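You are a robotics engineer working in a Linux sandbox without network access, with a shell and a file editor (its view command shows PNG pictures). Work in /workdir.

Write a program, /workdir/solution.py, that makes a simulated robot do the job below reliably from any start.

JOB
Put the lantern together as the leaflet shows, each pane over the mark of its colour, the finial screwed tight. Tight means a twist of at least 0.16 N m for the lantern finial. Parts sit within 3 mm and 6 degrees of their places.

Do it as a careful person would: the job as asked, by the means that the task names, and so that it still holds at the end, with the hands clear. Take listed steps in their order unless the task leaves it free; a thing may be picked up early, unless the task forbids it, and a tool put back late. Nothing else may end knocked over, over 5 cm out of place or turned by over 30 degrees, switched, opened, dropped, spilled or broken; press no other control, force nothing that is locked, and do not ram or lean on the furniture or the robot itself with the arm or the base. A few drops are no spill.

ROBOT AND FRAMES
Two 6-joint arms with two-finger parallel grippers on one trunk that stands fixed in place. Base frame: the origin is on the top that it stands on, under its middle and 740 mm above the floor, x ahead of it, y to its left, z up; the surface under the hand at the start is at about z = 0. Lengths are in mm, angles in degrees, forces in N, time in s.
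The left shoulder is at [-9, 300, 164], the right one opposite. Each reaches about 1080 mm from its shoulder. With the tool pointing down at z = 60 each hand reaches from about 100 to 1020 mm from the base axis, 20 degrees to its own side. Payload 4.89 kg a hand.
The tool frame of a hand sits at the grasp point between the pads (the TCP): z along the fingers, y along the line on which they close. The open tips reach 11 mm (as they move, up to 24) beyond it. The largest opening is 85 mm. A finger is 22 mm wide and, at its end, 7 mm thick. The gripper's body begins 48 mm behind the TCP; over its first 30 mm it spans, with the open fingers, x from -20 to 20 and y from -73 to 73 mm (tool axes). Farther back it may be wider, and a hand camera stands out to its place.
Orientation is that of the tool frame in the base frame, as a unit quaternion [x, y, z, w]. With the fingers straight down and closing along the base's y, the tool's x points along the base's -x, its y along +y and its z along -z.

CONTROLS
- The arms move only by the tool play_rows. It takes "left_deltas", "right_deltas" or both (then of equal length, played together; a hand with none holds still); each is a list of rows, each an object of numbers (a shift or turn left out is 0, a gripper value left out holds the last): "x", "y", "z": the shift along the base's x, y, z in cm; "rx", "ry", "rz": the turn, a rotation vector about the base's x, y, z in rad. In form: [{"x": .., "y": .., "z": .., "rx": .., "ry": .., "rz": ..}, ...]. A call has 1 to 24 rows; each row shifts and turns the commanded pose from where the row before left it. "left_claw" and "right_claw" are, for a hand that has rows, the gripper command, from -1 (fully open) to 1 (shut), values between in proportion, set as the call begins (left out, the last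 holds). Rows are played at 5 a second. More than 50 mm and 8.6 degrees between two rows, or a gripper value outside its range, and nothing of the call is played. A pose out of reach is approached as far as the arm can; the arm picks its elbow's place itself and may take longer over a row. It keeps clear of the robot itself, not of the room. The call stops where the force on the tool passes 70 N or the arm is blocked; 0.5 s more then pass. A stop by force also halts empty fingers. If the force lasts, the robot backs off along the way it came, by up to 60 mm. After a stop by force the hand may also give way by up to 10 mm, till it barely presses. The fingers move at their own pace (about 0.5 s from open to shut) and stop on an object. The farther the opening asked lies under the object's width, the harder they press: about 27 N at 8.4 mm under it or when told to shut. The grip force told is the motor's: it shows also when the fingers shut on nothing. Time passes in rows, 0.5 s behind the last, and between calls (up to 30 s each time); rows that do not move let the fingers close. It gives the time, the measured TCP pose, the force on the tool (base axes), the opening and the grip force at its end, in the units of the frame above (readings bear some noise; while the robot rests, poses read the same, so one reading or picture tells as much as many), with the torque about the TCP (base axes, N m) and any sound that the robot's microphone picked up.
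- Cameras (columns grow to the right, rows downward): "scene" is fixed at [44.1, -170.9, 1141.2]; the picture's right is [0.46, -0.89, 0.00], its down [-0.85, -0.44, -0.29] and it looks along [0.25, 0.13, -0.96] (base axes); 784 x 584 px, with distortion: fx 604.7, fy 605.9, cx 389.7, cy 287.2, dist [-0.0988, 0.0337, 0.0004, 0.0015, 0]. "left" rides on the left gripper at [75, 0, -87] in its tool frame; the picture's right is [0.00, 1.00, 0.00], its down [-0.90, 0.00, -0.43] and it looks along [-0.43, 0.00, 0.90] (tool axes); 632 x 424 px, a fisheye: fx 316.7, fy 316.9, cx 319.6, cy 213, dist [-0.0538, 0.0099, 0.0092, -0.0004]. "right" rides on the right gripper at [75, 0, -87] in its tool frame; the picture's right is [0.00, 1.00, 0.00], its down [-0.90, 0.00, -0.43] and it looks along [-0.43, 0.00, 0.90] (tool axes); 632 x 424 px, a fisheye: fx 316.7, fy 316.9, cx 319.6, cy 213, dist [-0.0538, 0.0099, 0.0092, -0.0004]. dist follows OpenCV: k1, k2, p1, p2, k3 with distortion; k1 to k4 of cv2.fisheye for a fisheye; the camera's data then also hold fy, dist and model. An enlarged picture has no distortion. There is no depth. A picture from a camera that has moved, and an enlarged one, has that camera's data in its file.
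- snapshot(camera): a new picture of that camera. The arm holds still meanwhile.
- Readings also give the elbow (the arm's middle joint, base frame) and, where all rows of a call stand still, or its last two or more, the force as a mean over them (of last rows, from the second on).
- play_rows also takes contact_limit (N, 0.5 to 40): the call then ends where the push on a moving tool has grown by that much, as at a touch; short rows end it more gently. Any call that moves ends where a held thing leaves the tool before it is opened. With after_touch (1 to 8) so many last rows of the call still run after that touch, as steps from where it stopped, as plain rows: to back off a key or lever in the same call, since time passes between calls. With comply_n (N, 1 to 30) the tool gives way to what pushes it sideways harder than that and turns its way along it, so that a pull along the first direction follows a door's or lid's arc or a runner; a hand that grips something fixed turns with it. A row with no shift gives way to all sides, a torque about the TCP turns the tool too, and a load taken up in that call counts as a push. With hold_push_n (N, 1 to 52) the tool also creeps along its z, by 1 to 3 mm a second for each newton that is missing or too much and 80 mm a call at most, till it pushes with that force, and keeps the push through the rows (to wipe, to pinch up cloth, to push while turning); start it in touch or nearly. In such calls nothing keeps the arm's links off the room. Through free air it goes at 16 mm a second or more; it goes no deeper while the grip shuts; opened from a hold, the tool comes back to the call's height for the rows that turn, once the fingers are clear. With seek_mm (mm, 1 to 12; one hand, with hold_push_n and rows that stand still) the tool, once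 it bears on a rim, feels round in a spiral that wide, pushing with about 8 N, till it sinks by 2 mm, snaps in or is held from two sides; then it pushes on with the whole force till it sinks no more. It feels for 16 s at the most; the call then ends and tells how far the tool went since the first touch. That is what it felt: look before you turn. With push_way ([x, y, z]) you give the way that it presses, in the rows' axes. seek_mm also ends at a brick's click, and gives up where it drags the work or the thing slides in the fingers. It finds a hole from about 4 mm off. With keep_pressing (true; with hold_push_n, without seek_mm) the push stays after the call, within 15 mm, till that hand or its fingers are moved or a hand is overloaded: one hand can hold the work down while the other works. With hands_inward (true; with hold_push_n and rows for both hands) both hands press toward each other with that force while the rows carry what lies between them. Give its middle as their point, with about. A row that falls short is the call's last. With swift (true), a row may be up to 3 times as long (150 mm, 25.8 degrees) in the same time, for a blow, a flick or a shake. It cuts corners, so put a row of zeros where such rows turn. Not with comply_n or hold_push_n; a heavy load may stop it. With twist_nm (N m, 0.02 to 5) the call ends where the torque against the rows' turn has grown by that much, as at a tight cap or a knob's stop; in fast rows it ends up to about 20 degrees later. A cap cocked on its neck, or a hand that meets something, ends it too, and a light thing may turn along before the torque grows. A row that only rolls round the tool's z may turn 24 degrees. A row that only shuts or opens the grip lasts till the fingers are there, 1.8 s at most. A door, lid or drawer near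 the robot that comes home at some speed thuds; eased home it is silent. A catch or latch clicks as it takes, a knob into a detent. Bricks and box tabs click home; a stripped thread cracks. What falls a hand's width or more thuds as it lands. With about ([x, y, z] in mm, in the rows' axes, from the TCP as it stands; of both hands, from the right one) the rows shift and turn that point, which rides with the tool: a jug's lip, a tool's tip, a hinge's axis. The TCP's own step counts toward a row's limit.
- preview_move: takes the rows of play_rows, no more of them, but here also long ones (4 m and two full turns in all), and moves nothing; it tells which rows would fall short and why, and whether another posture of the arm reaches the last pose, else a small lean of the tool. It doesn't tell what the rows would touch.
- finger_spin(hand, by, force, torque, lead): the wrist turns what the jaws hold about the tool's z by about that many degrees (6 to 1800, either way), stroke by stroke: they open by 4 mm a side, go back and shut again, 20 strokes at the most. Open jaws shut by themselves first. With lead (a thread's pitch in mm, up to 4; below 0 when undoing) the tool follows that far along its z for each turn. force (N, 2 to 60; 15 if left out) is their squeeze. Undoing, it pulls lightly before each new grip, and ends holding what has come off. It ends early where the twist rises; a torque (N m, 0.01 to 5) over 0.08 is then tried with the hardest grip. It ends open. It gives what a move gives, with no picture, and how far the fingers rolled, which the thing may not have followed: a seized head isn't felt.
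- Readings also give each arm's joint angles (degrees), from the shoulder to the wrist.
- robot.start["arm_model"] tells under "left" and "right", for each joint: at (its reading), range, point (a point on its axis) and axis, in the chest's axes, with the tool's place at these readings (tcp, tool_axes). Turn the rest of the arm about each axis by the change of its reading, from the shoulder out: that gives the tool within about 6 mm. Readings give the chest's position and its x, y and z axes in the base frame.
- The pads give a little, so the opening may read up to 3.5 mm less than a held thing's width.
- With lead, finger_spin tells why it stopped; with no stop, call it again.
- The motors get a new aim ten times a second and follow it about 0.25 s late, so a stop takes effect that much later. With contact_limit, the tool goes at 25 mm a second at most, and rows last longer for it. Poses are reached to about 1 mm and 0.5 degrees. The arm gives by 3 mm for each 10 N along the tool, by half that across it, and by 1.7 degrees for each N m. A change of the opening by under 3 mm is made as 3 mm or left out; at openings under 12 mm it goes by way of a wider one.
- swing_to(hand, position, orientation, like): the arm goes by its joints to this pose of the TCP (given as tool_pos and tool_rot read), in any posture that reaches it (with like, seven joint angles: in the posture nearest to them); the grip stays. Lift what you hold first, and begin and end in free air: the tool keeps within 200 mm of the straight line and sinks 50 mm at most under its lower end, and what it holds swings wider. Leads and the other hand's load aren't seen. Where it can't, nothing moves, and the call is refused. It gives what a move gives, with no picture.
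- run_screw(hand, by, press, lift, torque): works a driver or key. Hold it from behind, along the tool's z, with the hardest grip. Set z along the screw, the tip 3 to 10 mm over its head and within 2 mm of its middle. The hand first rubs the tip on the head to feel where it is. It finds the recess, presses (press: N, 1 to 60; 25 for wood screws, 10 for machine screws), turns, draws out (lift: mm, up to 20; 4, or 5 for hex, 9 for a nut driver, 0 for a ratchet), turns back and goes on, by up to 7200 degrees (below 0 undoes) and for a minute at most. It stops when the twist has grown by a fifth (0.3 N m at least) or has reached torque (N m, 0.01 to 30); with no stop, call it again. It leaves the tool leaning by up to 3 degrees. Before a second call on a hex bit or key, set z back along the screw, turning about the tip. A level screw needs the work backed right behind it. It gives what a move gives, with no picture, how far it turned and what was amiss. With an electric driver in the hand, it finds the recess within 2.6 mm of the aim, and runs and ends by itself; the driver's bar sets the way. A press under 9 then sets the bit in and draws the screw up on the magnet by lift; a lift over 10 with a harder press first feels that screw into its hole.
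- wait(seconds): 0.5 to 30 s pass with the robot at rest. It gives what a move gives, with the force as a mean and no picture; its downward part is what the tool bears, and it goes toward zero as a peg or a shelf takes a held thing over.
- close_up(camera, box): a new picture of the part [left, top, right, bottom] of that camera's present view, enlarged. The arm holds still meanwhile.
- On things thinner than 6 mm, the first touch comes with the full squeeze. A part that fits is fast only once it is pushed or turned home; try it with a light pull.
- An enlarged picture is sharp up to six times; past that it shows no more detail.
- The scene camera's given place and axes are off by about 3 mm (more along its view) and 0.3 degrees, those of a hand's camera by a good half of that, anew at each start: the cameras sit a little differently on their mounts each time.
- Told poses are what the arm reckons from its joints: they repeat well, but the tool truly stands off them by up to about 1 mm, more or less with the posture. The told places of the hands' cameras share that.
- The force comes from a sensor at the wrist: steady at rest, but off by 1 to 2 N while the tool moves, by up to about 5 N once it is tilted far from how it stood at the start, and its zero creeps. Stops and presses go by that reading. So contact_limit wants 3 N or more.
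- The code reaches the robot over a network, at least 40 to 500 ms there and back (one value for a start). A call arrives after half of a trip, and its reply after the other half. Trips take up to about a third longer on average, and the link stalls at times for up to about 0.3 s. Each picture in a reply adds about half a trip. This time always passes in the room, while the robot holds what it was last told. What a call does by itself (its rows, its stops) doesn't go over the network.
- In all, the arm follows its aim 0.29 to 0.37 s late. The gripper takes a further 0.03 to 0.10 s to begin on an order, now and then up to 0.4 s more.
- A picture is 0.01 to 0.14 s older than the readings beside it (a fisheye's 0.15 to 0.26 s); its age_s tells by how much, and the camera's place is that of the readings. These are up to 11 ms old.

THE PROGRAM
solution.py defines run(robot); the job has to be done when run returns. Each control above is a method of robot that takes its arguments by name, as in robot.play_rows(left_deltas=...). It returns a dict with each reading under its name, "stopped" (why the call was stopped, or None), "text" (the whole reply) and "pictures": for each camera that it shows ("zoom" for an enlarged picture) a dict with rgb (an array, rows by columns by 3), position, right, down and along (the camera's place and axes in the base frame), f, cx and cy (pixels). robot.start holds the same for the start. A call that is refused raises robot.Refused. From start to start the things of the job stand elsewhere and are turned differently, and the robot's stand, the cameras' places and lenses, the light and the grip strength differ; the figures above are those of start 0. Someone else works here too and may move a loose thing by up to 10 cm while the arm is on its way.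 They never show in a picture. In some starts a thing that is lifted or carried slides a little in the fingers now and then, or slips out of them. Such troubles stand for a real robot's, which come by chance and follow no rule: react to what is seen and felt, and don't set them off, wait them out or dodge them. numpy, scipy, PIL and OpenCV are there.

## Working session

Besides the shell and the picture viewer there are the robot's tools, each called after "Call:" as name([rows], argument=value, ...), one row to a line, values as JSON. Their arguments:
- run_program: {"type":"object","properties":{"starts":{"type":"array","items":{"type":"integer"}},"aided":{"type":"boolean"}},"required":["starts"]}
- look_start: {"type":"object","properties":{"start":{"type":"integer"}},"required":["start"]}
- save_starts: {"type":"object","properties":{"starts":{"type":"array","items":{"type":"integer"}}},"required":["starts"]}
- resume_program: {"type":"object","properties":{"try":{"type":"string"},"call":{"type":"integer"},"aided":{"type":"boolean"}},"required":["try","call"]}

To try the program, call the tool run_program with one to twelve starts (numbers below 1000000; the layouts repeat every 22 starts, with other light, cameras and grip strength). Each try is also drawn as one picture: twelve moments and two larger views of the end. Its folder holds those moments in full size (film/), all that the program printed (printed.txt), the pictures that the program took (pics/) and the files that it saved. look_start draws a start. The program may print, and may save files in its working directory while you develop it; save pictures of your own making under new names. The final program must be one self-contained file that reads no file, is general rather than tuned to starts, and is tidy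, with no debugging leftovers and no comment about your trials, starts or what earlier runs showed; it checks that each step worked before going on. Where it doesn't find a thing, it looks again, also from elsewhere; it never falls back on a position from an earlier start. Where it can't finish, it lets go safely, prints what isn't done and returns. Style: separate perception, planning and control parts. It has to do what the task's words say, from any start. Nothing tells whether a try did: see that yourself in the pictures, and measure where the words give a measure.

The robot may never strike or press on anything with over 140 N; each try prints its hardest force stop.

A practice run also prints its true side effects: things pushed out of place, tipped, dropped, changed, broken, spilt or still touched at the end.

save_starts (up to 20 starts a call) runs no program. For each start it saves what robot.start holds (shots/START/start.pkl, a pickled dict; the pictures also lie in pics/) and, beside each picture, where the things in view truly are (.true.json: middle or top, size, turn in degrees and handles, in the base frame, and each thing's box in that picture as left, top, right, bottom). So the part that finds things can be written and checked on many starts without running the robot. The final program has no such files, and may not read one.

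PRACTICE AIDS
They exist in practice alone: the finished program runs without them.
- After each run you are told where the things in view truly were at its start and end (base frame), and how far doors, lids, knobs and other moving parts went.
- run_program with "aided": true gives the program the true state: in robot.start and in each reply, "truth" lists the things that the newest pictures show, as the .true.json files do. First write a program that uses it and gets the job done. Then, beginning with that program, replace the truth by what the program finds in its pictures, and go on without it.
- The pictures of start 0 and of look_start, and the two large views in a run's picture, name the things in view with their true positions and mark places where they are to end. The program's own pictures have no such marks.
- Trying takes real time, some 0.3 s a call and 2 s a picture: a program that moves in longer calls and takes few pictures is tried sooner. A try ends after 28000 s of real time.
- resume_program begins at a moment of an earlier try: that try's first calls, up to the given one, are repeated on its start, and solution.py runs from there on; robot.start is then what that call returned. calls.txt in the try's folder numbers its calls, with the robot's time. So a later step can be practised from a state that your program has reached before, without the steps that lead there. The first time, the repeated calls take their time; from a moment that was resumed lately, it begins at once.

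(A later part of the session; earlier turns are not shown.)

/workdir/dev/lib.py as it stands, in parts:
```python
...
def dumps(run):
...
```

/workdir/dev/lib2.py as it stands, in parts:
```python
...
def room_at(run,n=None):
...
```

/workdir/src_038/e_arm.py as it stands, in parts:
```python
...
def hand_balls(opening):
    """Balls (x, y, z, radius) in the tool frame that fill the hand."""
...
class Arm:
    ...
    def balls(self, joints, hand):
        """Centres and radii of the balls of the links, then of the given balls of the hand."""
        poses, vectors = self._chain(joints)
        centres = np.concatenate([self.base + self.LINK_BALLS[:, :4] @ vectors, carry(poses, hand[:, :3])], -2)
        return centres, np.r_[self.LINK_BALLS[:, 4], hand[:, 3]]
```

Call:
run_program(starts=[330,331,333,337,340,341,344,345], aided=true)

```text
start 330: the program ran to its end; ended at 2176 s after 582 calls; force stops 0; side effects: none; picture: runs/040_start330/film.png
truly, at the start (base frame, mm): lantern frame middle [326.0, -89.0, 58.0], turned 148.0 degrees; lantern pane middle [238.0, -290.0, 58.0], turned 12.0 degrees; lantern pane middle [359.0, 127.0, 58.0], turned 11.0 degrees; lantern roof middle [186.0, 239.0, 61.0], turned -156.0 degrees; lantern pane middle [369.0, 80.0, 58.0], turned 11.0 degrees; lantern pane middle [228.0, -243.0, 58.0], turned 12.0 degrees; lantern candle middle [245.0, -566.0, 36.0], turned 7.0 degrees; lantern pane middle [350.0, 174.0, 58.0], turned 11.0 degrees; lantern pane middle [248.0, -337.0, 58.0], turned 12.0 degrees; lantern pane middle [341.0, 221.0, 58.0], turned 11.0 degrees; candle cup middle [373.0, -283.0, 15.0], turned -28.0 degrees; lantern dome middle [472.0, -248.0, 17.0], turned -145.0 degrees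; lantern pane middle [258.0, -384.0, 58.0], turned 12.0 degrees; lantern finial middle [391.0, -431.0, 13.0], turned -137.0 degrees; leaflet middle [626.0, -106.0, 133.0], turned -89.0 degrees; pane holder middle [355.0, 150.0, 14.0], turned -79.0 degrees
truly, at the end (base frame, mm): lantern frame middle [326.0, -89.0, 58.0], turned 148.0 degrees; lantern pane middle [294.0, -143.0, 70.0], turned -32.0 degrees; lantern pane middle [386.0, -75.0, 70.0], turned 103.0 degrees; lantern roof middle [326.0, -89.0, 168.0], turned 147.0 degrees; lantern pane middle [359.0, -36.0, 70.0], turned -32.0 degrees; lantern pane middle [340.0, -150.0, 70.0], turned 13.0 degrees; lantern candle middle [326.0, -89.0, 65.0], turned 92.0 degrees; lantern pane middle [273.0, -56.0, 70.0], turned -122.0 degrees; lantern pane middle [266.0, -102.0, 70.0], turned -77.0 degrees; lantern pane middle [312.0, -29.0, 70.0], turned 13.0 degrees; candle cup middle [326.0, -89.0, 39.0], turned 17.0 degrees; lantern dome middle [327.0, -90.0, 199.0], turned -101.0 degrees; lantern pane middle [379.0, -122.0, 70.0], turned 58.0 degrees; lantern finial middle [326.0, -89.0, 235.0], turned 69.0 degrees; pane holder middle [243.0, -313.0, 14.0], turned -78.0 degrees
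finial: the fingers did not get down to it
finial: the fingers did not get down to it
finial: the fingers did not get down to it
finial: the fingers did not get down to it

start 331: the program ran to its end; ended at 2002 s after 601 calls; force stops 0; side effects: none; picture: runs/040_start331/film.png
truly, at the start (base frame, mm): lantern frame middle [188.0, -96.0, 58.0], turned 95.0 degrees; lantern pane middle [202.0, -342.0, 58.0], turned -8.0 degrees; lantern pane middle [189.0, 106.0, 58.0], turned 3.0 degrees; lantern roof middle [272.0, 370.0, 61.0], turned 97.0 degrees; lantern pane middle [191.0, 58.0, 58.0], turned 3.0 degrees; lantern pane middle [208.0, -295.0, 58.0], turned -8.0 degrees; lantern candle middle [309.0, -133.0, 36.0], turned -14.0 degrees; lantern pane middle [186.0, 154.0, 58.0], turned 3.0 degrees; lantern pane middle [196.0, -390.0, 58.0], turned -8.0 degrees; lantern pane middle [184.0, 202.0, 58.0], turned 3.0 degrees; candle cup middle [328.0, -290.0, 15.0], turned -146.0 degrees; lantern pane middle [189.0, -437.0, 58.0], turned -8.0 degrees; lantern finial middle [326.0, -610.0, 13.0], turned 41.0 degrees; leaflet middle [549.0, -13.0, 133.0], turned -102.0 degrees
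truly, at the end (base frame, mm): lantern frame middle [188.0, -96.0, 58.0], turned 95.0 degrees; lantern pane middle [126.0, -101.0, 70.0], turned 95.0 degrees; lantern pane middle [141.0, -56.0, 70.0], turned 50.0 degrees; lantern roof middle [188.0, -95.0, 168.0], turned 94.0 degrees; lantern pane middle [249.0, -91.0, 70.0], turned -86.0 degrees; lantern pane middle [148.0, -142.0, 70.0], turned -40.0 degrees; lantern candle middle [188.0, -96.0, 65.0], turned -10.0 degrees; lantern pane middle [182.0, -33.0, 70.0], turned 5.0 degrees; lantern pane middle [235.0, -136.0, 70.0], turned 50.0 degrees; lantern pane middle [228.0, -49.0, 70.0], turned -40.0 degrees; candle cup middle [187.0, -96.0, 39.0], turned -141.0 degrees; lantern dome middle [188.0, -96.0, 199.0], turned -152.0 degrees; lantern pane middle [194.0, -158.0, 70.0], turned 5.0 degrees; lantern finial middle [188.0, -95.0, 235.0], turned 174.0 degrees
finial: it slipped out of the fingers

start 333: the program ran to its end; ended at 1768 s after 507 calls; force stops 0; side effects: none; picture: runs/040_start333/film.png
truly, at the start (base frame, mm): lantern frame middle [404.0, 7.0, 58.0], turned 4.0 degrees; lantern pane middle [138.0, -178.0, 58.0], turned 23.0 degrees; lantern pane middle [247.0, 109.0, 58.0], turned 8.0 degrees; lantern roof middle [359.0, 456.0, 61.0], turned -108.0 degrees; lantern pane middle [253.0, 62.0, 58.0], turned 8.0 degrees; lantern pane middle [120.0, -133.0, 58.0], turned 23.0 degrees; lantern candle middle [369.0, -303.0, 36.0], turned 153.0 degrees; lantern pane middle [240.0, 157.0, 58.0], turned 8.0 degrees; lantern pane middle [157.0, -222.0, 58.0], turned 23.0 degrees; lantern pane middle [233.0, 204.0, 58.0], turned 8.0 degrees; candle cup middle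 [362.0, -426.0, 15.0], turned -70.0 degrees; lantern dome middle [323.0, -125.0, 17.0], turned -3.0 degrees; lantern pane middle [175.0, -266.0, 58.0], turned 23.0 degrees; lantern finial middle [496.0, -372.0, 13.0], turned -56.0 degrees; leaflet middle [648.0, -34.0, 133.0], turned -91.0 degrees
truly, at the end (base frame, mm): lantern frame middle [404.0, 6.0, 58.0], turned 4.0 degrees; lantern pane middle [408.0, -56.0, 70.0], turned 4.0 degrees; lantern pane middle [444.0, 52.0, 70.0], turned -41.0 degrees; lantern roof middle [404.0, 6.0, 168.0], turned -175.0 degrees; lantern pane middle [399.0, 67.0, 70.0], turned 4.0 degrees; lantern pane middle [451.0, -33.0, 70.0], turned 49.0 degrees; lantern pane middle [342.0, 1.0, 70.0], turned -86.0 degrees; lantern pane middle [363.0, -41.0, 70.0], turned 139.0 degrees; lantern pane middle [357.0, 46.0, 70.0], turned 49.0 degrees; lantern dome middle [404.0, 6.0, 199.0], turned -154.0 degrees; lantern finial middle [404.0, 6.0, 235.0], turned 158.0 degrees

start 337: the program ran to its end; ended at 2132 s after 634 calls; force stops 0; side effects: none; picture: runs/040_start337/film.png
truly, at the start (base frame, mm): lantern frame middle [243.0, 174.0, 58.0], turned -86.0 degrees; lantern pane middle [280.0, 3.0, 58.0], turned -3.0 degrees; lantern pane middle [187.0, 360.0, 58.0], turned -16.0 degrees; lantern roof middle [193.0, 654.0, 61.0], turned 84.0 degrees; lantern pane middle [174.0, 313.0, 58.0], turned -16.0 degrees; lantern pane middle [282.0, 51.0, 58.0], turned -3.0 degrees; lantern candle middle [324.0, -238.0, 36.0], turned 141.0 degrees; lantern pane middle [200.0, 406.0, 58.0], turned -16.0 degrees; lantern pane middle [278.0, -45.0, 58.0], turned -3.0 degrees; lantern pane middle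 [213.0, 452.0, 58.0], turned -16.0 degrees; candle cup middle [489.0, -9.0, 15.0], turned -163.0 degrees; lantern dome middle [416.0, -206.0, 17.0], turned 170.0 degrees; lantern pane middle [275.0, -93.0, 58.0], turned -3.0 degrees; lantern finial middle [85.0, -2.0, 13.0], turned -136.0 degrees; pane holder middle [194.0, 383.0, 14.0], turned -106.0 degrees; leaflet middle [530.0, 323.0, 133.0], turned -93.0 degrees
truly, at the end (base frame, mm): lantern frame middle [242.0, 174.0, 58.0], turned -86.0 degrees; lantern pane middle [304.0, 179.0, 70.0], turned -85.0 degrees; lantern pane middle [195.0, 214.0, 70.0], turned 49.0 degrees; lantern roof middle [242.0, 174.0, 168.0], turned -41.0 degrees; lantern pane middle [181.0, 170.0, 70.0], turned 94.0 degrees; lantern pane middle [202.0, 127.0, 70.0], turned -41.0 degrees; lantern candle middle [243.0, 174.0, 65.0], turned -155.0 degrees; lantern pane middle [237.0, 237.0, 70.0], turned -176.0 degrees; lantern pane middle [289.0, 135.0, 70.0], turned 49.0 degrees; lantern pane middle [282.0, 222.0, 70.0], turned -41.0 degrees; lantern dome middle [242.0, 174.0, 199.0], turned -176.0 degrees; lantern pane middle [247.0, 112.0, 70.0], turned 4.0 degrees; lantern finial middle [242.0, 174.0, 235.0], turned 17.0 degrees; leaflet middle [530.0, 323.0, 133.0], turned -93.0 degrees

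start 340: the program ran to its end; ended at 1475 s after 448 calls; force stops 0; side effects: none; picture: runs/040_start340/film.png
truly, at the start (base frame, mm): lantern frame middle [218.0, 208.0, 58.0], turned 55.0 degrees; lantern pane middle [224.0, -7.0, 58.0], turned -6.0 degrees; lantern pane middle [275.0, 401.0, 58.0], turned 0.0 degrees; lantern roof middle [200.0, 649.0, 61.0], turned 7.0 degrees; lantern pane middle [275.0, 353.0, 58.0], turned 0.0 degrees; lantern pane middle [229.0, 40.0, 58.0], turned -6.0 degrees; lantern candle middle [510.0, -313.0, 36.0], turned 9.0 degrees; lantern pane middle [275.0, 449.0, 58.0], turned 0.0 degrees; lantern pane middle [219.0, -55.0, 58.0], turned -6.0 degrees; lantern pane middle [275.0, 497.0, 58.0], turned 0.0 degrees; candle cup middle [499.0, -39.0, 15.0], turned 178.0 degrees; lantern dome middle [417.0, -226.0, 17.0], turned -39.0 degrees; lantern pane middle [215.0, -103.0, 58.0], turned -6.0 degrees; lantern finial middle [412.0, 8.0, 13.0], turned -43.0 degrees; pane holder middle [275.0, 425.0, 14.0], turned -90.0 degrees; leaflet middle [578.0, 296.0, 133.0], turned -104.0 degrees
truly, at the end (base frame, mm): lantern frame middle [228.0, 171.0, 58.0], turned 57.0 degrees; lantern pane middle [280.0, 137.0, 70.0], turned 57.0 degrees; lantern pane middle [215.0, 232.0, 70.0], turned -168.0 degrees; lantern roof middle [228.0, 171.0, 168.0], turned -79.0 degrees; lantern pane middle [176.0, 204.0, 70.0], turned 58.0 degrees; lantern pane middle [289.0, 184.0, 70.0], turned -77.0 degrees; lantern candle middle [228.0, 171.0, 65.0], turned 67.0 degrees; lantern pane middle [262.0, 222.0, 70.0], turned -33.0 degrees; lantern pane middle [242.0, 110.0, 70.0], turned 12.0 degrees; lantern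 pane middle [167.0, 157.0, 70.0], turned -77.0 degrees; candle cup middle [229.0, 170.0, 39.0], turned -150.0 degrees; lantern dome middle [228.0, 170.0, 199.0], turned 20.0 degrees; lantern pane middle [194.0, 119.0, 70.0], turned -33.0 degrees; lantern finial middle [228.0, 171.0, 235.0], turned 136.0 degrees; leaflet middle [578.0, 296.0, 133.0], turned -104.0 degrees; pane holder middle [275.0, 425.0, 14.0], turned -90.0 degrees

start 341: the program ran to its end; ended at 1835 s after 516 calls; force stops 0; side effects: none; picture: runs/040_start341/film.png
truly, at the start (base frame, mm): lantern frame middle [344.0, 3.0, 58.0], turned 99.0 degrees; lantern pane middle [249.0, -203.0, 58.0], turned -2.0 degrees; lantern pane middle [166.0, 169.0, 58.0], turned 12.0 degrees; lantern roof middle [301.0, 410.0, 61.0], turned -62.0 degrees; lantern pane middle [175.0, 122.0, 58.0], turned 12.0 degrees; lantern pane middle [251.0, -155.0, 58.0], turned -2.0 degrees; lantern candle middle [415.0, -198.0, 36.0], turned -141.0 degrees; lantern pane middle [156.0, 216.0, 58.0], turned 12.0 degrees; lantern pane middle [247.0, -251.0, 58.0], turned -2.0 degrees; lantern pane middle [146.0, 263.0, 58.0], turned 12.0 degrees; candle cup middle [66.0, -254.0, 15.0], turned -52.0 degrees; lantern dome middle [450.0, -387.0, 17.0], turned 103.0 degrees; lantern pane middle [245.0, -299.0, 58.0], turned -2.0 degrees; lantern finial middle [343.0, -281.0, 13.0], turned 17.0 degrees; leaflet middle [579.0, 17.0, 133.0], turned -89.0 degrees
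truly, at the end (base frame, mm): lantern frame middle [344.0, 3.0, 58.0], turned 99.0 degrees; lantern pane middle [282.0, -8.0, 70.0], turned -81.0 degrees; lantern pane middle [394.0, -34.0, 70.0], turned 54.0 degrees; lantern roof middle [344.0, 3.0, 168.0], turned -170.0 degrees; lantern pane middle [404.0, 13.0, 70.0], turned -81.0 degrees; lantern pane middle [307.0, -46.0, 70.0], turned -36.0 degrees; lantern candle middle [344.0, 3.0, 65.0], turned -131.0 degrees; lantern pane middle [354.0, -58.0, 70.0], turned 9.0 degrees; lantern pane middle [294.0, 40.0, 70.0], turned 54.0 degrees; lantern pane middle [380.0, 53.0, 70.0], turned -36.0 degrees; lantern dome middle [343.0, 3.0, 199.0], turned -164.0 degrees; lantern pane middle [334.0, 64.0, 70.0], turned 9.0 degrees; lantern finial middle [344.0, 3.0, 235.0], turned -61.0 degrees
red pane: it slipped out of the fingers
roof: it slipped out of the fingers

start 344: the program ran to its end; ended at 1699 s after 500 calls; force stops 0; side effects: none; picture: runs/040_start344/film.png
truly, at the start (base frame, mm): lantern frame middle [203.0, -9.0, 58.0], turned 1.0 degrees; lantern pane middle [222.0, -212.0, 58.0], turned -19.0 degrees; lantern pane middle [188.0, 168.0, 58.0], turned -22.0 degrees; lantern roof middle [328.0, 397.0, 61.0], turned -94.0 degrees; lantern pane middle [170.0, 124.0, 58.0], turned -22.0 degrees; lantern pane middle [238.0, -167.0, 58.0], turned -19.0 degrees; lantern candle middle [204.0, -411.0, 36.0], turned -81.0 degrees; lantern pane middle [206.0, 213.0, 58.0], turned -22.0 degrees; lantern pane middle [206.0, -257.0, 58.0], turned -19.0 degrees; lantern pane middle [224.0, 257.0, 58.0], turned -22.0 degrees; candle cup middle [337.0, -337.0, 15.0], turned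 133.0 degrees; lantern dome middle [527.0, -378.0, 17.0], turned 96.0 degrees; lantern pane middle [190.0, -303.0, 58.0], turned -19.0 degrees; lantern finial middle [422.0, -150.0, 13.0], turned 55.0 degrees; leaflet middle [578.0, -85.0, 133.0], turned -86.0 degrees; pane holder middle [214.0, -235.0, 14.0], turned -109.0 degrees
truly, at the end (base frame, mm): lantern frame middle [203.0, -9.0, 58.0], turned 2.0 degrees; lantern pane middle [205.0, -71.0, 70.0], turned 2.0 degrees; lantern roof middle [203.0, -9.0, 168.0], turned 137.0 degrees; lantern pane middle [201.0, 53.0, 70.0], turned 2.0 degrees; lantern pane middle [248.0, -52.0, 70.0], turned 47.0 degrees; lantern pane middle [265.0, -7.0, 70.0], turned 92.0 degrees; lantern pane middle [160.0, -55.0, 70.0], turned -43.0 degrees; lantern pane middle [157.0, 33.0, 70.0], turned 47.0 degrees; lantern dome middle [203.0, -10.0, 199.0], turned -139.0 degrees; lantern pane middle [142.0, -12.0, 70.0], turned -88.0 degrees; lantern finial middle [203.0, -9.0, 235.0], turned -79.0 degrees

start 345: the program ran to its end; ended at 2120 s after 610 calls; force stops 0; side effects: none; picture: runs/040_start345/film.png
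truly, at the start (base frame, mm): lantern frame middle [350.0, -89.0, 58.0], turned -61.0 degrees; lantern pane middle [221.0, -293.0, 58.0], turned 3.0 degrees; lantern pane middle [149.0, -14.0, 58.0], turned 3.0 degrees; lantern roof middle [252.0, 408.0, 61.0], turned -31.0 degrees; lantern pane middle [152.0, -61.0, 58.0], turned 3.0 degrees; lantern pane middle [218.0, -245.0, 58.0], turned 3.0 degrees; lantern candle middle [380.0, -341.0, 36.0], turned 100.0 degrees; lantern pane middle [147.0, 34.0, 58.0], turned 3.0 degrees; lantern pane middle [224.0, -341.0, 58.0], turned 3.0 degrees; lantern pane middle [144.0, 82.0, 58.0], turned 3.0 degrees; candle cup middle [302.0, -551.0, 15.0], turned 111.0 degrees; lantern dome middle [380.0, -253.0, 17.0], turned 11.0 degrees; lantern pane middle [227.0, -389.0, 58.0], turned 3.0 degrees; lantern finial middle [350.0, -487.0, 13.0], turned 172.0 degrees; leaflet middle [584.0, -186.0, 133.0], turned -86.0 degrees; pane holder middle [148.0, 10.0, 14.0], turned -87.0 degrees
truly, at the end (base frame, mm): lantern frame middle [350.0, -89.0, 58.0], turned -61.0 degrees; lantern pane middle [296.0, -120.0, 70.0], turned -61.0 degrees; lantern pane middle [411.0, -107.0, 70.0], turned 74.0 degrees; lantern roof middle [351.0, -89.0, 168.0], turned -60.0 degrees; lantern pane middle [404.0, -59.0, 70.0], turned -61.0 degrees; lantern pane middle [333.0, -149.0, 70.0], turned 165.0 degrees; lantern candle middle [350.0, -89.0, 65.0], turned 145.0 degrees; lantern pane middle [319.0, -35.0, 70.0], turned 29.0 degrees; lantern pane middle [291.0, -73.0, 70.0], turned 74.0 degrees; lantern pane middle [368.0, -30.0, 70.0], turned -16.0 degrees; candle cup middle [351.0, -89.0, 39.0], turned -158.0 degrees; lantern dome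 middle [350.0, -89.0, 199.0], turned 41.0 degrees; lantern pane middle [380.0, -144.0, 70.0], turned 29.0 degrees; lantern finial middle [351.0, -89.0, 235.0], turned 47.0 degrees; leaflet middle [584.0, -186.0, 133.0], turned -86.0 degrees
finial: the finial is not where it was
```

```bash
cd /workdir
for d in runs/040_*; do echo "== $d"; grep -E "CLEAR|DRAG|wipe|PUT final=False|  !_take|  !_place|NO WAY|STOP" $d/log.txt | grep -v "torque asked" | cut -c1-150; done
```

```text
== runs/040_start330
[71] CLEAR blue pane right at [248.0, -336.0, 58.0] tilt50 cost21
[75] CLEAR blue pane right at [248.0, -336.0, 58.0] tilt50 cost21
[75] CLEAR blue pane right at [248.0, -336.0, 58.0] tilt50 cost21
[83] PUT final=False [193.0, 1.0, 20.0] lean90 cost20 q[77.0, 33.0, 97.0, 98.0, 116.0, 144.0]
[93] CLEAR green pane right at [258.0, -383.0, 58.0] tilt50 cost22
[99] CLEAR green pane right at [258.0, -383.0, 58.0] tilt50 cost21
[99] CLEAR green pane right at [258.0, -383.0, 58.0] tilt50 cost21
[107] PUT final=False [470.0, -406.0, 20.0] lean90 cost16 q[16.0, 20.0, 125.0, 132.0, 128.0, 111.0]
[115] CLEAR none
[271] PUT final=False [368.0, 80.0, 11.0] lean0 cost18 q[37.0, 40.0, 72.0, 70.0, 72.0, 19.0]
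[348] PUT final=False [369.0, 81.0, 11.0] lean0 cost19 q[58.0, 24.0, 124.0, 183.0, 121.0, 37.0]
[425] DRAG dome right [473.0, -247.0, 17.0] by [-63.0, -33.0] tilt45
[433]   wipe off[0.5, -0.6, -0.1] F[2.4, -2.1, 3.6]
[473] DRAG finial right [391.0, -430.0, 13.0] by [19.0, 70.0] tilt45
[480]   wipe off[0.7, -0.4, -20.6] F[-1.9, -0.4, -0.7]
[505]   !_take Setback the fingers did not get down to it
[511]   !_take Setback the fingers did not get down to it
[518]   !_take Setback the fingers did not get down to it
[524]   !_take Setback the fingers did not get down to it
[534] PUT final=False [410.0, -380.0, 13.0] lean90 cost-5 q[-14.0, -0.0, 144.0, 144.0, 90.0, 76.0]
[550] PUT final=False [170.0, 40.0, 0.0] lean0 cost17 q[60.0, 40.0, 86.0, 76.0, 90.0, 0.0]
== runs/040_start331
[68] CLEAR yellow pane right at [208.0, -295.0, 57.0] tilt50 cost25
[72] CLEAR yellow pane right at [208.0, -295.0, 57.0] tilt50 cost25
[72] CLEAR yellow pane right at [208.0, -295.0, 57.0] tilt50 cost25
[81] PUT final=False [373.0, 1.0, 20.0] lean90 cost16 q[62.0, 37.0, 93.0, 106.0, 123.0, 129.0]
[89] CLEAR red pane right at [201.0, -342.0, 57.0] tilt40E cost25
[94] CLEAR red pane right at [201.0, -342.0, 57.0] tilt40E cost24
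[94] CLEAR red pane right at [201.0, -342.0, 57.0] tilt40E cost24
[101] PUT final=False [411.0, -297.0, 2.0] lean90 cost17 q[-14.0, 32.0, 103.0, 85.0, 78.0, 10.0]
[110] CLEAR blue pane right at [195.0, -390.0, 57.0] tilt50 cost25
[114] CLEAR blue pane right at [195.0, -390.0, 57.0] tilt50 cost25
[114] CLEAR blue pane right at [195.0, -390.0, 57.0] tilt50 cost25
[122] PUT final=False [493.0, 359.0, 20.0] lean90 cost17 q[49.0, 46.0, 95.0, 180.0, 83.0, -8.0]
[202] PUT final=False [191.0, 59.0, 10.0] lean0 cost34 q[69.0, 39.0, 78.0, 69.0, 108.0, -16.0]
[277] PUT final=False [190.0, 57.0, 11.0] lean0 cost18 q[44.0, 22.0, 103.0, 88.0, 62.0, 32.0]
[343] PUT final=False [191.0, 59.0, 11.0] lean0 cost15 q[45.0, 20.0, 105.0, 93.0, 64.0, 35.0]
[412] PUT final=False [190.0, 58.0, 11.0] lean0 cost20 q[43.0, 24.0, 101.0, 83.0, 60.0, 29.0]
[486] DRAG none
[493] PUT final=False [350.0, 40.0, 0.0] lean0 cost11 q[47.0, 42.0, 79.0, 82.0, 98.0, -10.0]
[526] DRAG none
[534] PUT final=False [430.0, -340.0, 0.0] lean0 cost17 q[-5.0, 30.0, 104.0, 84.0, 94.0, -4.0]
[535]   STOP play_rows stopped in row 20 (right hand): the held thing left the tool; the commanded pose is now the measured one None
[535]   !_place Setback it slipped out of the fingers
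[553] PUT final=False [360.0, 23.0, 13.0] lean90 cost-9 q[43.0, 22.0, 116.0, 137.0, 90.0, -77.0]
[571] PUT final=False [350.0, 40.0, 0.0] lean0 cost16 q[48.0, 49.0, 69.0, 69.0, 99.0, -8.0]
== runs/040_start333
[56] CLEAR green pane right at [174.0, -266.0, 57.0] tilt50 cost20
[60] CLEAR green pane right at [174.0, -266.0, 57.0] tilt50 cost20
[60] CLEAR green pane right at [174.0, -266.0, 57.0] tilt50 cost20
[67] PUT final=False [387.0, 279.0, 20.0] lean90 cost16 q[36.0, 40.0, 95.0, 140.0, 50.0, -83.0]
[75] CLEAR none
[237] PUT final=False [253.0, 61.0, 11.0] lean0 cost17 q[65.0, 5.0, 140.0, 159.0, 128.0, 68.0]
[354] DRAG dome right [321.0, -124.0, 17.0] by [89.0, -96.0] tilt45
[365]   wipe off[0.4, -0.1, -0.3] F[-1.8, 0.5, 7.3]
[392] PUT final=False [522.0, 306.0, 20.0] lean70 cost28 q[19.0, 30.0, 131.0, 173.0, 139.0, 74.0]
[440] DRAG finial right [495.0, -371.0, 12.0] by [-45.0, 51.0] tilt45
[448]   wipe off[0.5, -0.9, -0.8] F[0.2, -2.3, 5.3]
[473] PUT final=False [450.0, -320.0, 0.0] lean0 cost15 q[18.0, 19.0, 127.0, 132.0, 128.0, 113.0]
== runs/040_start337
[65] CLEAR red pane right at [174.0, 314.0, 57.0] tilt40 cost23
[70] CLEAR red pane right at [174.0, 314.0, 57.0] tilt40 cost23
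[70] CLEAR red pane right at [174.0, 314.0, 57.0] tilt40 cost23
[79] PUT final=False [410.0, -126.0, 20.0] lean90 cost15 q[47.0, 40.0, 88.0, 87.0, 121.0, -31.0]
[87] CLEAR blue pane left at [187.0, 359.0, 57.0] tilt50 cost26
[93] CLEAR blue pane left at [187.0, 359.0, 57.0] tilt50 cost26
[93] CLEAR blue pane left at [187.0, 359.0, 57.0] tilt50 cost26
[102] PUT final=False [196.0, -220.0, 20.0] lean90 cost18 q[88.0, 38.0, 98.0, 138.0, 130.0, 87.0]
[112] CLEAR green pane left at [200.0, 406.0, 57.0] tilt40 cost25
[119] CLEAR green pane left at [200.0, 406.0, 57.0] tilt40 cost24
[119] CLEAR green pane left at [200.0, 406.0, 57.0] tilt40 cost24
[127] PUT final=False [351.0, 617.0, 20.0] lean90 cost17 q[-45.0, 35.0, 94.0, 81.0, 101.0, -10.0]
[210] PUT final=False [279.0, 4.0, 11.0] lean0 cost15 q[65.0, 13.0, 132.0, 162.0, 127.0, 62.0]
[283] PUT final=False [280.0, 3.0, 11.0] lean0 cost7 q[37.0, 16.0, 108.0, 98.0, 74.0, 30.0]
[352] PUT final=False [281.0, 3.0, 11.0] lean0 cost16 q[63.0, 12.0, 136.0, 170.0, 124.0, 54.0]
[421] PUT final=False [280.0, 3.0, 11.0] lean0 cost18 q[33.0, 26.0, 98.0, 78.0, 68.0, 20.0]
[490] DRAG dome right [417.0, -205.0, 17.0] by [13.0, 145.0] tilt45
[499]   wipe off[-0.8, -1.3, -6.3] F[-1.5, 0.2, 2.3]
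[547] DRAG finial right [86.0, -3.0, 13.0] by [64.0, -37.0] tilt45
[555]   wipe off[-0.0, -1.3, -5.5] F[-1.6, 1.0, 3.3]
[583] PUT final=False [440.0, -77.0, 13.0] lean90 cost7 q[13.0, 20.0, 123.0, 133.0, 62.0, 71.0]
[600] PUT final=False [430.0, -60.0, 0.0] lean0 cost14 q[25.0, 44.0, 79.0, 74.0, 82.0, 7.0]
== runs/040_start340
[64] DRAG frame right [218.0, 209.0, 58.0] by [7.0, -39.0] tilt0
[80] CLEAR none
[326] DRAG dome right [418.0, -225.0, 17.0] by [-48.0, 85.0] tilt45
[335]   wipe off[0.0, 0.1, 0.1] F[1.0, -2.8, 2.9]
[379] DRAG finial left [412.0, 7.0, 13.0] by [-22.0, -67.0] tilt45
[386]   wipe off[1.1, 1.7, -24.4] F[0.0, 5.4, 7.8]
[416] PUT final=False [390.0, -60.0, 0.0] lean0 cost13 q[50.0, 28.0, 112.0, 124.0, 127.0, 116.0]
== runs/040_start341
[70] CLEAR yellow pane right at [146.0, 263.0, 56.0] tilt50 cost29
[74] CLEAR yellow pane right at [146.0, 263.0, 56.0] tilt50 cost29
[74] CLEAR yellow pane right at [146.0, 263.0, 56.0] tilt50 cost29
[83] PUT final=False [327.0, 259.0, 20.0] lean90 cost17 q[37.0, 36.0, 105.0, 147.0, 50.0, -80.0]
[90] CLEAR none
[158]   STOP play_rows stopped in row 6 (right hand): the held thing left the tool; the commanded pose is now the measured one None
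[158]   !_take Setback it slipped out of the fingers
[226] PUT final=False [252.0, -155.0, 11.0] lean0 cost20 q[17.0, 11.0, 119.0, 81.0, 75.0, 13.0]
[365]   STOP play_rows stopped in row 7 (left hand): the held thing left the tool; the commanded pose is now the measured one None
[365]   !_place Setback it slipped out of the fingers
[402] DRAG dome right [451.0, -387.0, 17.0] by [-1.0, 107.0] tilt45
[410]   wipe off[0.2, 1.0, -22.8] F[1.8, -0.1, -1.6]
[450] DRAG finial right [344.0, -281.0, 13.0] by [46.0, 21.0] tilt45
[458]   wipe off[-0.8, -0.1, -24.0] F[-4.8, -4.6, 4.8]
[482] PUT final=False [390.0, -260.0, 0.0] lean0 cost22 q[27.0, 22.0, 119.0, 107.0, 122.0, 142.0]
== runs/040_start344
[56] CLEAR green pane left at [189.0, -303.0, 56.0] tilt45 cost31
[60] CLEAR green pane left at [189.0, -303.0, 56.0] tilt45 cost30
[60] CLEAR green pane left at [189.0, -303.0, 56.0] tilt45 cost30
[69] PUT final=False [553.0, 319.0, 20.0] lean90 cost18 q[26.0, 27.0, 126.0, 157.0, 135.0, 85.0]
[78] CLEAR none
[234] PUT final=False [239.0, -168.0, 10.0] lean0 cost20 q[50.0, 45.0, 66.0, 65.0, 67.0, 21.0]
[351] DRAG dome right [527.0, -378.0, 17.0] by [-137.0, 38.0] tilt45
[360]   wipe off[0.2, 0.6, -0.4] F[1.3, 2.9, 8.0]
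[383] PUT final=False [496.0, 252.0, 20.0] lean70 cost13 q[51.0, 47.0, 88.0, 168.0, 102.0, 17.0]
[433] DRAG finial right [422.0, -150.0, 13.0] by [-52.0, 50.0] tilt45
[441]   wipe off[-1.1, -0.7, -17.0] F[-0.3, -2.8, 0.6]
[467] PUT final=False [510.0, 260.0, 0.0] lean0 cost17 q[-11.0, 32.0, 102.0, 89.0, 65.0, 23.0]
== runs/040_start345
[59] CLEAR red pane right at [221.0, -294.0, 57.0] tilt50 cost20
[63] CLEAR red pane right at [221.0, -294.0, 57.0] tilt50 cost20
[63] CLEAR red pane right at [221.0, -294.0, 57.0] tilt50 cost20
[73] PUT final=False [509.0, 157.0, 20.0] lean90 cost15 q[61.0, 47.0, 79.0, 126.0, 130.0, 91.0]
[80] CLEAR blue pane right at [223.0, -342.0, 57.0] tilt50 cost21
[85] CLEAR blue pane right at [223.0, -342.0, 57.0] tilt50 cost21
[85] CLEAR blue pane right at [223.0, -342.0, 57.0] tilt50 cost21
[93] PUT final=False [356.0, 140.0, 20.0] lean90 cost16 q[71.0, 34.0, 113.0, 162.0, 128.0, 66.0]
[101] CLEAR green pane right at [226.0, -389.0, 57.0] tilt50 cost21
[106] CLEAR green pane right at [226.0, -389.0, 57.0] tilt50 cost21
[106] CLEAR green pane right at [226.0, -389.0, 57.0] tilt50 cost21
[114] PUT final=False [469.0, 77.0, 20.0] lean90 cost18 q[61.0, 38.0, 97.0, 135.0, 130.0, 91.0]
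[189] PUT final=False [152.0, -62.0, 11.0] lean0 cost18 q[36.0, 8.0, 121.0, 89.0, 67.0, 25.0]
[331] PUT final=False [147.0, 35.0, 11.0] lean0 cost20 q[44.0, 20.0, 108.0, 86.0, 60.0, 29.0]
[403] PUT final=False [149.0, -14.0, 11.0] lean0 cost19 q[40.0, 15.0, 114.0, 86.0, 62.0, 26.0]
[474] DRAG dome right [380.0, -254.0, 17.0] by [-10.0, -46.0] tilt45
[483]   wipe off[-0.6, 1.1, -6.5] F[1.5, 1.1, -0.1]
[524] DRAG finial right [350.0, -487.0, 13.0] by [40.0, 87.0] tilt45
[533]   wipe off[-0.6, 0.2, -18.4] F[1.5, 0.3, -0.6]
[555] PUT final=False [467.0, 150.0, 13.0] lean90 cost-10 q[44.0, 37.0, 89.0, 127.0, 90.0, 14.0]
[574] PUT final=False [450.0, 140.0, 0.0] lean0 cost16 q[9.0, 36.0, 95.0, 83.0, 72.0, 16.0]
[587]   !_take Setback the finial is not where it was
```

```bash
cd /workdir; sed -n '/^\[473\]/,/^\[552\]/p' runs/040_start330/log.txt | grep -v "fallen1\|^\[[0-9]*\]   slide" | cut -c1-175 | head -80; python3 dev/rev.py runs/040_* 2>&1 | grep -v "PICK none\|CLEAR none\|DRAG none\|could not be taken" | cut -c1-200 | head -90
```

```text
[473]   search finial [391.1, -429.9, 12.3] yaw-139.1 lean90.0 s0.64 p1.00 v1.00 m53 GOOD pic473 err[0.1, 1.1, -0.7] T(yaw-137 tilt90)
[473]   measure finial [391.0, -429.9, 12.7] yaw-139.1 lean90.0 s0.61 p1.00 v1.00 m46 GOOD pic473 err[-0.0, 1.1, -0.3] T(yaw-137 tilt90)
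[473] DRAG finial right [391.0, -430.0, 13.0] by [19.0, 70.0] tilt45
[475]   search finial [390.8, -429.8, 12.1] yaw-139.4 lean90.0 s0.88 p0.98 v1.00 m98 GOOD pic475 err[-0.2, 1.2, -0.9] T(yaw-137 tilt90)
[475]   measure finial [390.8, -429.8, 12.6] yaw-139.4 lean90.0 s0.80 p0.98 v1.00 m81 GOOD pic475 err[-0.2, 1.2, -0.4] T(yaw-137 tilt90)
[476]   grip 0 -> 0.0
[479]     feel right touched=True off[-0.3, 0.3, 19.0] F[-2.2, -0.7, -0.1]
[480]   wipe off[0.7, -0.4, -20.6] F[-1.9, -0.4, -0.7]
[483]   grip 85.0 -> 85.2
[496]   fallen3 finial [401.8, -408.7, 12.6] yaw-168.6 lean90.8 s0.78 p1.00 v1.00 m87 GOOD pic490 err[-0.2, 0.3, -0.4] T(yaw102 tilt90)
[496]   fallen3 finial [401.8, -408.7, 12.7] yaw-168.6 lean90.8 s0.80 p1.00 v1.00 m92 GOOD pic493 err[-0.2, 0.3, -0.3] T(yaw102 tilt90)
[496]   fallen3 finial [401.8, -408.6, 12.7] yaw-168.5 lean90.8 s0.79 p1.00 v1.00 m91 GOOD pic496 err[-0.2, 0.4, -0.3] T(yaw102 tilt90)
[496] PICK finial left at [402.0, -409.0, 13.0] tilt50 cost41 q[69.0, 69.0, 38.0, 115.0, 130.0, 78.0] t=2023
[501]   search finial [401.6, -409.7, 12.4] yaw-168.5 lean90.8 s0.68 p0.97 v0.90 m72 GOOD pic501 err[-0.4, -0.7, -0.6] T(yaw102 tilt90)
[501]   measure finial [401.4, -409.7, 12.6] yaw-168.5 lean90.8 s0.70 p0.97 v0.89 m75 GOOD pic501 err[-0.6, -0.7, -0.4] T(yaw102 tilt90)
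[504]     feel left touched=False off[0.0, 0.3, 36.1] F[-0.1, -1.2, 3.0]
[505]   !_take Setback the fingers did not get down to it
[505] PICK finial left at [401.0, -410.0, 13.0] tilt50 cost38 q[69.0, 69.0, 38.0, 115.0, 130.0, 78.0] t=2066
[507]   search finial [401.8, -409.7, 12.3] yaw-168.5 lean90.8 s0.72 p0.97 v0.89 m82 GOOD pic507 err[-0.2, -0.7, -0.7] T(yaw102 tilt90)
[507]   measure finial [401.5, -409.7, 12.5] yaw-168.5 lean90.8 s0.71 p0.97 v0.89 m79 GOOD pic507 err[-0.5, -0.7, -0.5] T(yaw102 tilt90)
[510]     feel left touched=False off[-0.3, -0.0, 38.9] F[0.1, -1.2, 2.5]
[511]   !_take Setback the fingers did not get down to it
[511] PICK finial left at [402.0, -410.0, 13.0] tilt50 cost41 q[69.0, 69.0, 38.0, 115.0, 130.0, -102.0] t=2088
[514]   search finial [401.4, -410.0, 12.0] yaw-168.5 lean90.8 s0.86 p1.00 v1.00 m98 GOOD pic514 err[-0.6, -1.0, -1.0] T(yaw102 tilt90)
[514]   measure finial [401.4, -410.0, 12.4] yaw-168.5 lean90.8 s0.84 p1.00 v1.00 m93 GOOD pic514 err[-0.6, -1.0, -0.6] T(yaw102 tilt90)
[517]     feel left touched=False off[0.4, -0.4, 43.5] F[-0.1, -1.3, 2.4]
[518]   !_take Setback the fingers did not get down to it
[518] PICK finial left at [401.0, -410.0, 12.0] tilt50 cost38 q[69.0, 69.0, 38.0, 115.0, 130.0, -102.0] t=2117
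[520]   search finial [401.5, -410.1, 11.9] yaw-168.5 lean90.8 s0.88 p1.00 v1.00 m101 GOOD pic520 err[-0.5, -1.1, -1.1] T(yaw102 tilt90)
[520]   measure finial [401.5, -410.1, 12.3] yaw-168.5 lean90.8 s0.84 p1.00 v1.00 m93 GOOD pic520 err[-0.5, -1.1, -0.7] T(yaw102 tilt90)
[523]     feel left touched=False off[0.3, -0.2, 44.2] F[-0.4, -1.3, 2.6]
[524]   !_take Setback the fingers did not get down to it
[524] PICK finial right at [401.0, -410.0, 12.0] tilt90 cost-4 q[-21.0, -1.0, 146.0, 145.0, 90.0, -33.0] t=2160
[529]   search finial [402.3, -408.5, 11.7] yaw-168.6 lean90.8 s0.74 p1.00 v1.00 m77 GOOD pic529 err[0.3, 0.5, -1.3] T(yaw102 tilt90)
[529]   measure finial [402.1, -408.5, 12.2] yaw-168.6 lean90.8 s0.71 p1.00 v1.00 m71 GOOD pic529 err[0.1, 0.5, -0.8] T(yaw102 tilt90)
[532]     feel right touched=False off[-0.1, 0.5, 0.5] F[-0.2, -1.1, 0.3]
[533]   grip 0 -> 24.8
[534] PUT final=False [410.0, -380.0, 13.0] lean90 cost-5 q[-14.0, -0.0, 144.0, 144.0, 90.0, 76.0]
[537]   in_hand d[2.3, -0.3, 0.3, 0.0, -2.2, 0.0] finial [410.0, -359.2, 81.8] yaw90.0 lean87.8 s0.89 p0.97 v0.80 m97 GOOD pic537 err[0.0, -0.2, -2.2] T(yaw0 tilt89)
[539]     feel right touched=False off[0.3, -0.5, -0.9] F[-0.2, -0.2, 0.6]
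[541]     feel right touched=False off[0.5, 0.4, 0.6] F[-0.6, 0.1, 3.8]
[541]   sink h-2.4 finial
[542]   grip 35.0 -> 34.8
[543] PICK finial right at [410.0, -360.0, 13.0] tilt50 cost16 q[13.0, 14.0, 137.0, 140.0, 129.0, 107.0] t=2270
[545]   search finial [410.7, -359.1, 12.4] yaw90.1 lean90.0 s0.70 p0.97 v0.89 m75 GOOD pic545 err[0.7, -0.1, -0.6] T(yaw0 tilt90)
[545]   measure finial [410.7, -358.7, 12.8] yaw90.1 lean90.0 s0.69 p0.96 v0.89 m73 GOOD pic545 err[0.7, 0.3, -0.2] T(yaw0 tilt90)
[548]     feel right touched=False off[-0.2, 0.3, 0.4] F[-0.9, -0.5, 2.5]
[549]   grip 0 -> 25.2
[550] PUT final=False [170.0, 40.0, 0.0] lean0 cost17 q[60.0, 40.0, 86.0, 76.0, 90.0, 0.0]
[553]   in_hand d[-0.5, -0.3, -0.1, 0.2, -0.3, -0.1] finial [169.8, 40.0, 89.4] yaw-119.9 lean0.5 s0.76 p0.95 v0.86 m83 GOOD pic553 err[-0.2, 1.0, 1.4] T(yaw135 tilt1)
[555]     feel right touched=False off[-0.1, 0.5, 0.7] F[-1.4, -0.3, 0.5]
[557]     feel right touched=True off[0.6, 0.2, 3.8] F[-2.0, -1.1, 1.9]
[557]   sink h0.8 finial
[558]   grip 35.0 -> 35.2
[559] PICK finial right at [170.0, 40.0, 20.0] tilt0 cost-9 q[60.0, 15.0, 127.0, 141.0, 90.0, 0.0] t=2328
[561]   search finial [170.7, 40.2, 19.5] yaw-121.7 lean0.0 s0.81 p0.96 v0.94 m105 GOOD pic561 err[0.7, 1.2, -0.5] T(yaw134 tilt0)
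[561]   measure finial [170.7, 40.2, 19.5] yaw-121.7 lean0.0 s0.81 p0.96 v0.94 m105 GOOD pic561 err[0.7, 1.2, -0.5] T(yaw134 tilt0)
[564]     feel right touched=False off[0.0, -0.2, 0.2] F[0.1, -0.7, 1.0]
[565]   grip 0 -> 25.2
[566] PUT final=True [327.0, -88.0, 216.0] lean0 cost-2 q[33.0, -10.0, 115.0, 105.0, 90.0, 20.0]
[569]   measure roof [326.9, -87.8, 167.5] yaw57.8 lean0.0 s0.97 p1.00 v0.65 m480 GOOD pic569 err[-0.1, 1.2, -0.5] T(yaw148 tilt0)
[570]   in_hand d[-0.5, -0.8, -1.0, 0.1, 1.7, -0.0] finial [326.5, -86.9, 304.4] yaw-166.9 lean1.8 s0.74 p0.87 v0.78 m70 GOOD pic570 err[1.5, 1.1, -1.6] T(yaw89 tilt0)
[572]     feel right touched=False off[-0.4, 0.1, 0.2] F[0.3, -0.3, 0.4]
[574]     feel right touched=True off[-0.1, -0.3, 1.9] F[0.9, -0.4, 0.9]
[574]   sink h-1.1 finial
[575]   spin False z248.3 rolled 900.0 T[0.01, 0.04, -0.01] None
[576]   spin False z247.7 rolled 900.0 T[0.13, 0.01, -0.02] None
[577]   STOP finger_spin the twist at the wrist rose to the torque asked for None
[577]   spin True z246.6 rolled 364.0 T[0.1, 0.06, -0.01] the twist at the wrist rose to the torque asked for
[578]   grip 35.0 -> 34.8
[580]   confirm d[-0.2, -0.8, -0.2] finial [326.8, -88.6, 235.3] yaw-167.2 lean1.1 s0.86 p0.89 v0.94 m110 GOOD pic580 err[0.8, 0.4, 0.3] T(yaw69 tilt0)
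[580] DONE finial
[582] END t=2662
===== runs/040_start330 [582] END t=2662
[71] survey done; bad searches 12
Traceback (most recent call last):
  File "/workdir/dev/rev.py", line 15, in <module>
    if 'PUT final=False' in l: seq[-1]+='~'; continue
                               ~~~^^^^
IndexError: list index out of range
```

```bash
cd /workdir; ls runs/040_start330; sed -n '496,512p' runs/040_start330/calls.txt | cut -c1-260; python3 - <<'E'
exec(open('/workdir/dev/lib2.py').read())
D=dumps('040_start330')
for n in (496,501,507):
    d=D[n]; print(n,d['side'],d['tool'][:3,3].round())
    b=d['balls']; print(len(b))
d=D[507]; b=d['balls']
R=room_at('040_start330',507)
q=np.array([69,69,38,115,130,78.]); c,r=R.arms['left'].balls(q,hand_balls(35))
print('left links',c[:28].round()[[5,11,12,15,16,22,23,25,27]])
rb=b[b[:,1]<-300]; print(b[np.argsort(-b[:,3])][:30].round())
E
```

```text
calls.txt
dump.pkl
film
film.png
log.txt
pics
printed.txt
solution.py
496 1687.7 s close_up
497 1716.0 s play_rows
498 1720.1 s play_rows
499 1725.5 s play_rows
500 1730.5 s play_rows
501 1731.0 s close_up
502 1733.6 s play_rows
503 1736.2 s play_rows
504 1738.0 s play_rows
505 1740.3 s play_rows
506 1748.3 s play_rows
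507 1748.8 s close_up
508 1751.5 s play_rows
509 1755.4 s play_rows
510 1757.2 s play_rows
511 1759.3 s play_rows
512 1769.5 s play_rows
496 right [ 402. -409.  200.]
133
501 left [ 396. -410.   99.]
133
507 left [ 395. -411.   99.]
133
left links [[ -48.  315.  187.]
 [  56.   44.  298.]
 [ 202.   49.  316.]
 [  57.   -6.  316.]
 [ 216.   -6.  299.]
 [ 330. -303.  202.]
 [ 346. -297.  202.]
 [ 262. -329.  202.]
 [ 226. -385.  207.]]
[[ -66.  373.  164.   86.]
 [ -58. -356.  164.   86.]
 [ -88.  365.  164.   62.]
 [ -24.  389.  164.   62.]
 [ -19. -377.  164.   62.]
 [ -79. -344.  164.   62.]
 [  60.  420.  164.   60.]
 [  18.  404.  164.   60.]
 [ 195.   58.  340.   60.]
 [ -55. -526.  562.   60.]
 [ -11. -550.  562.   60.]
 [  60. -420.  164.   60.]
 [  20. -398.  164.   60.]
 [ 149.   40.  340.   60.]
 [ 102.   23.  340.   60.]
 [  50.    3.  340.   60.]
 [ -99. -502.  562.   60.]
 [-147. -476.  562.   60.]
 [-115. -452.  466.   54.]
 [ -81. -389.  272.   54.]
 [ -89. -405.  321.   54.]
 [-106. -437.  418.   54.]
 [ -98. -421.  369.   54.]
 [-124. -468.  515.   54.]
 [ -72. -373.  224.   54.]
 [ -16.  229.  233.   54.]
 [ -49.  317.  190.   54.]
 [ -33.  273.  212.   54.]
 [  50.   53.  319.   54.]
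 [  33.   97.  297.   54.]]
```

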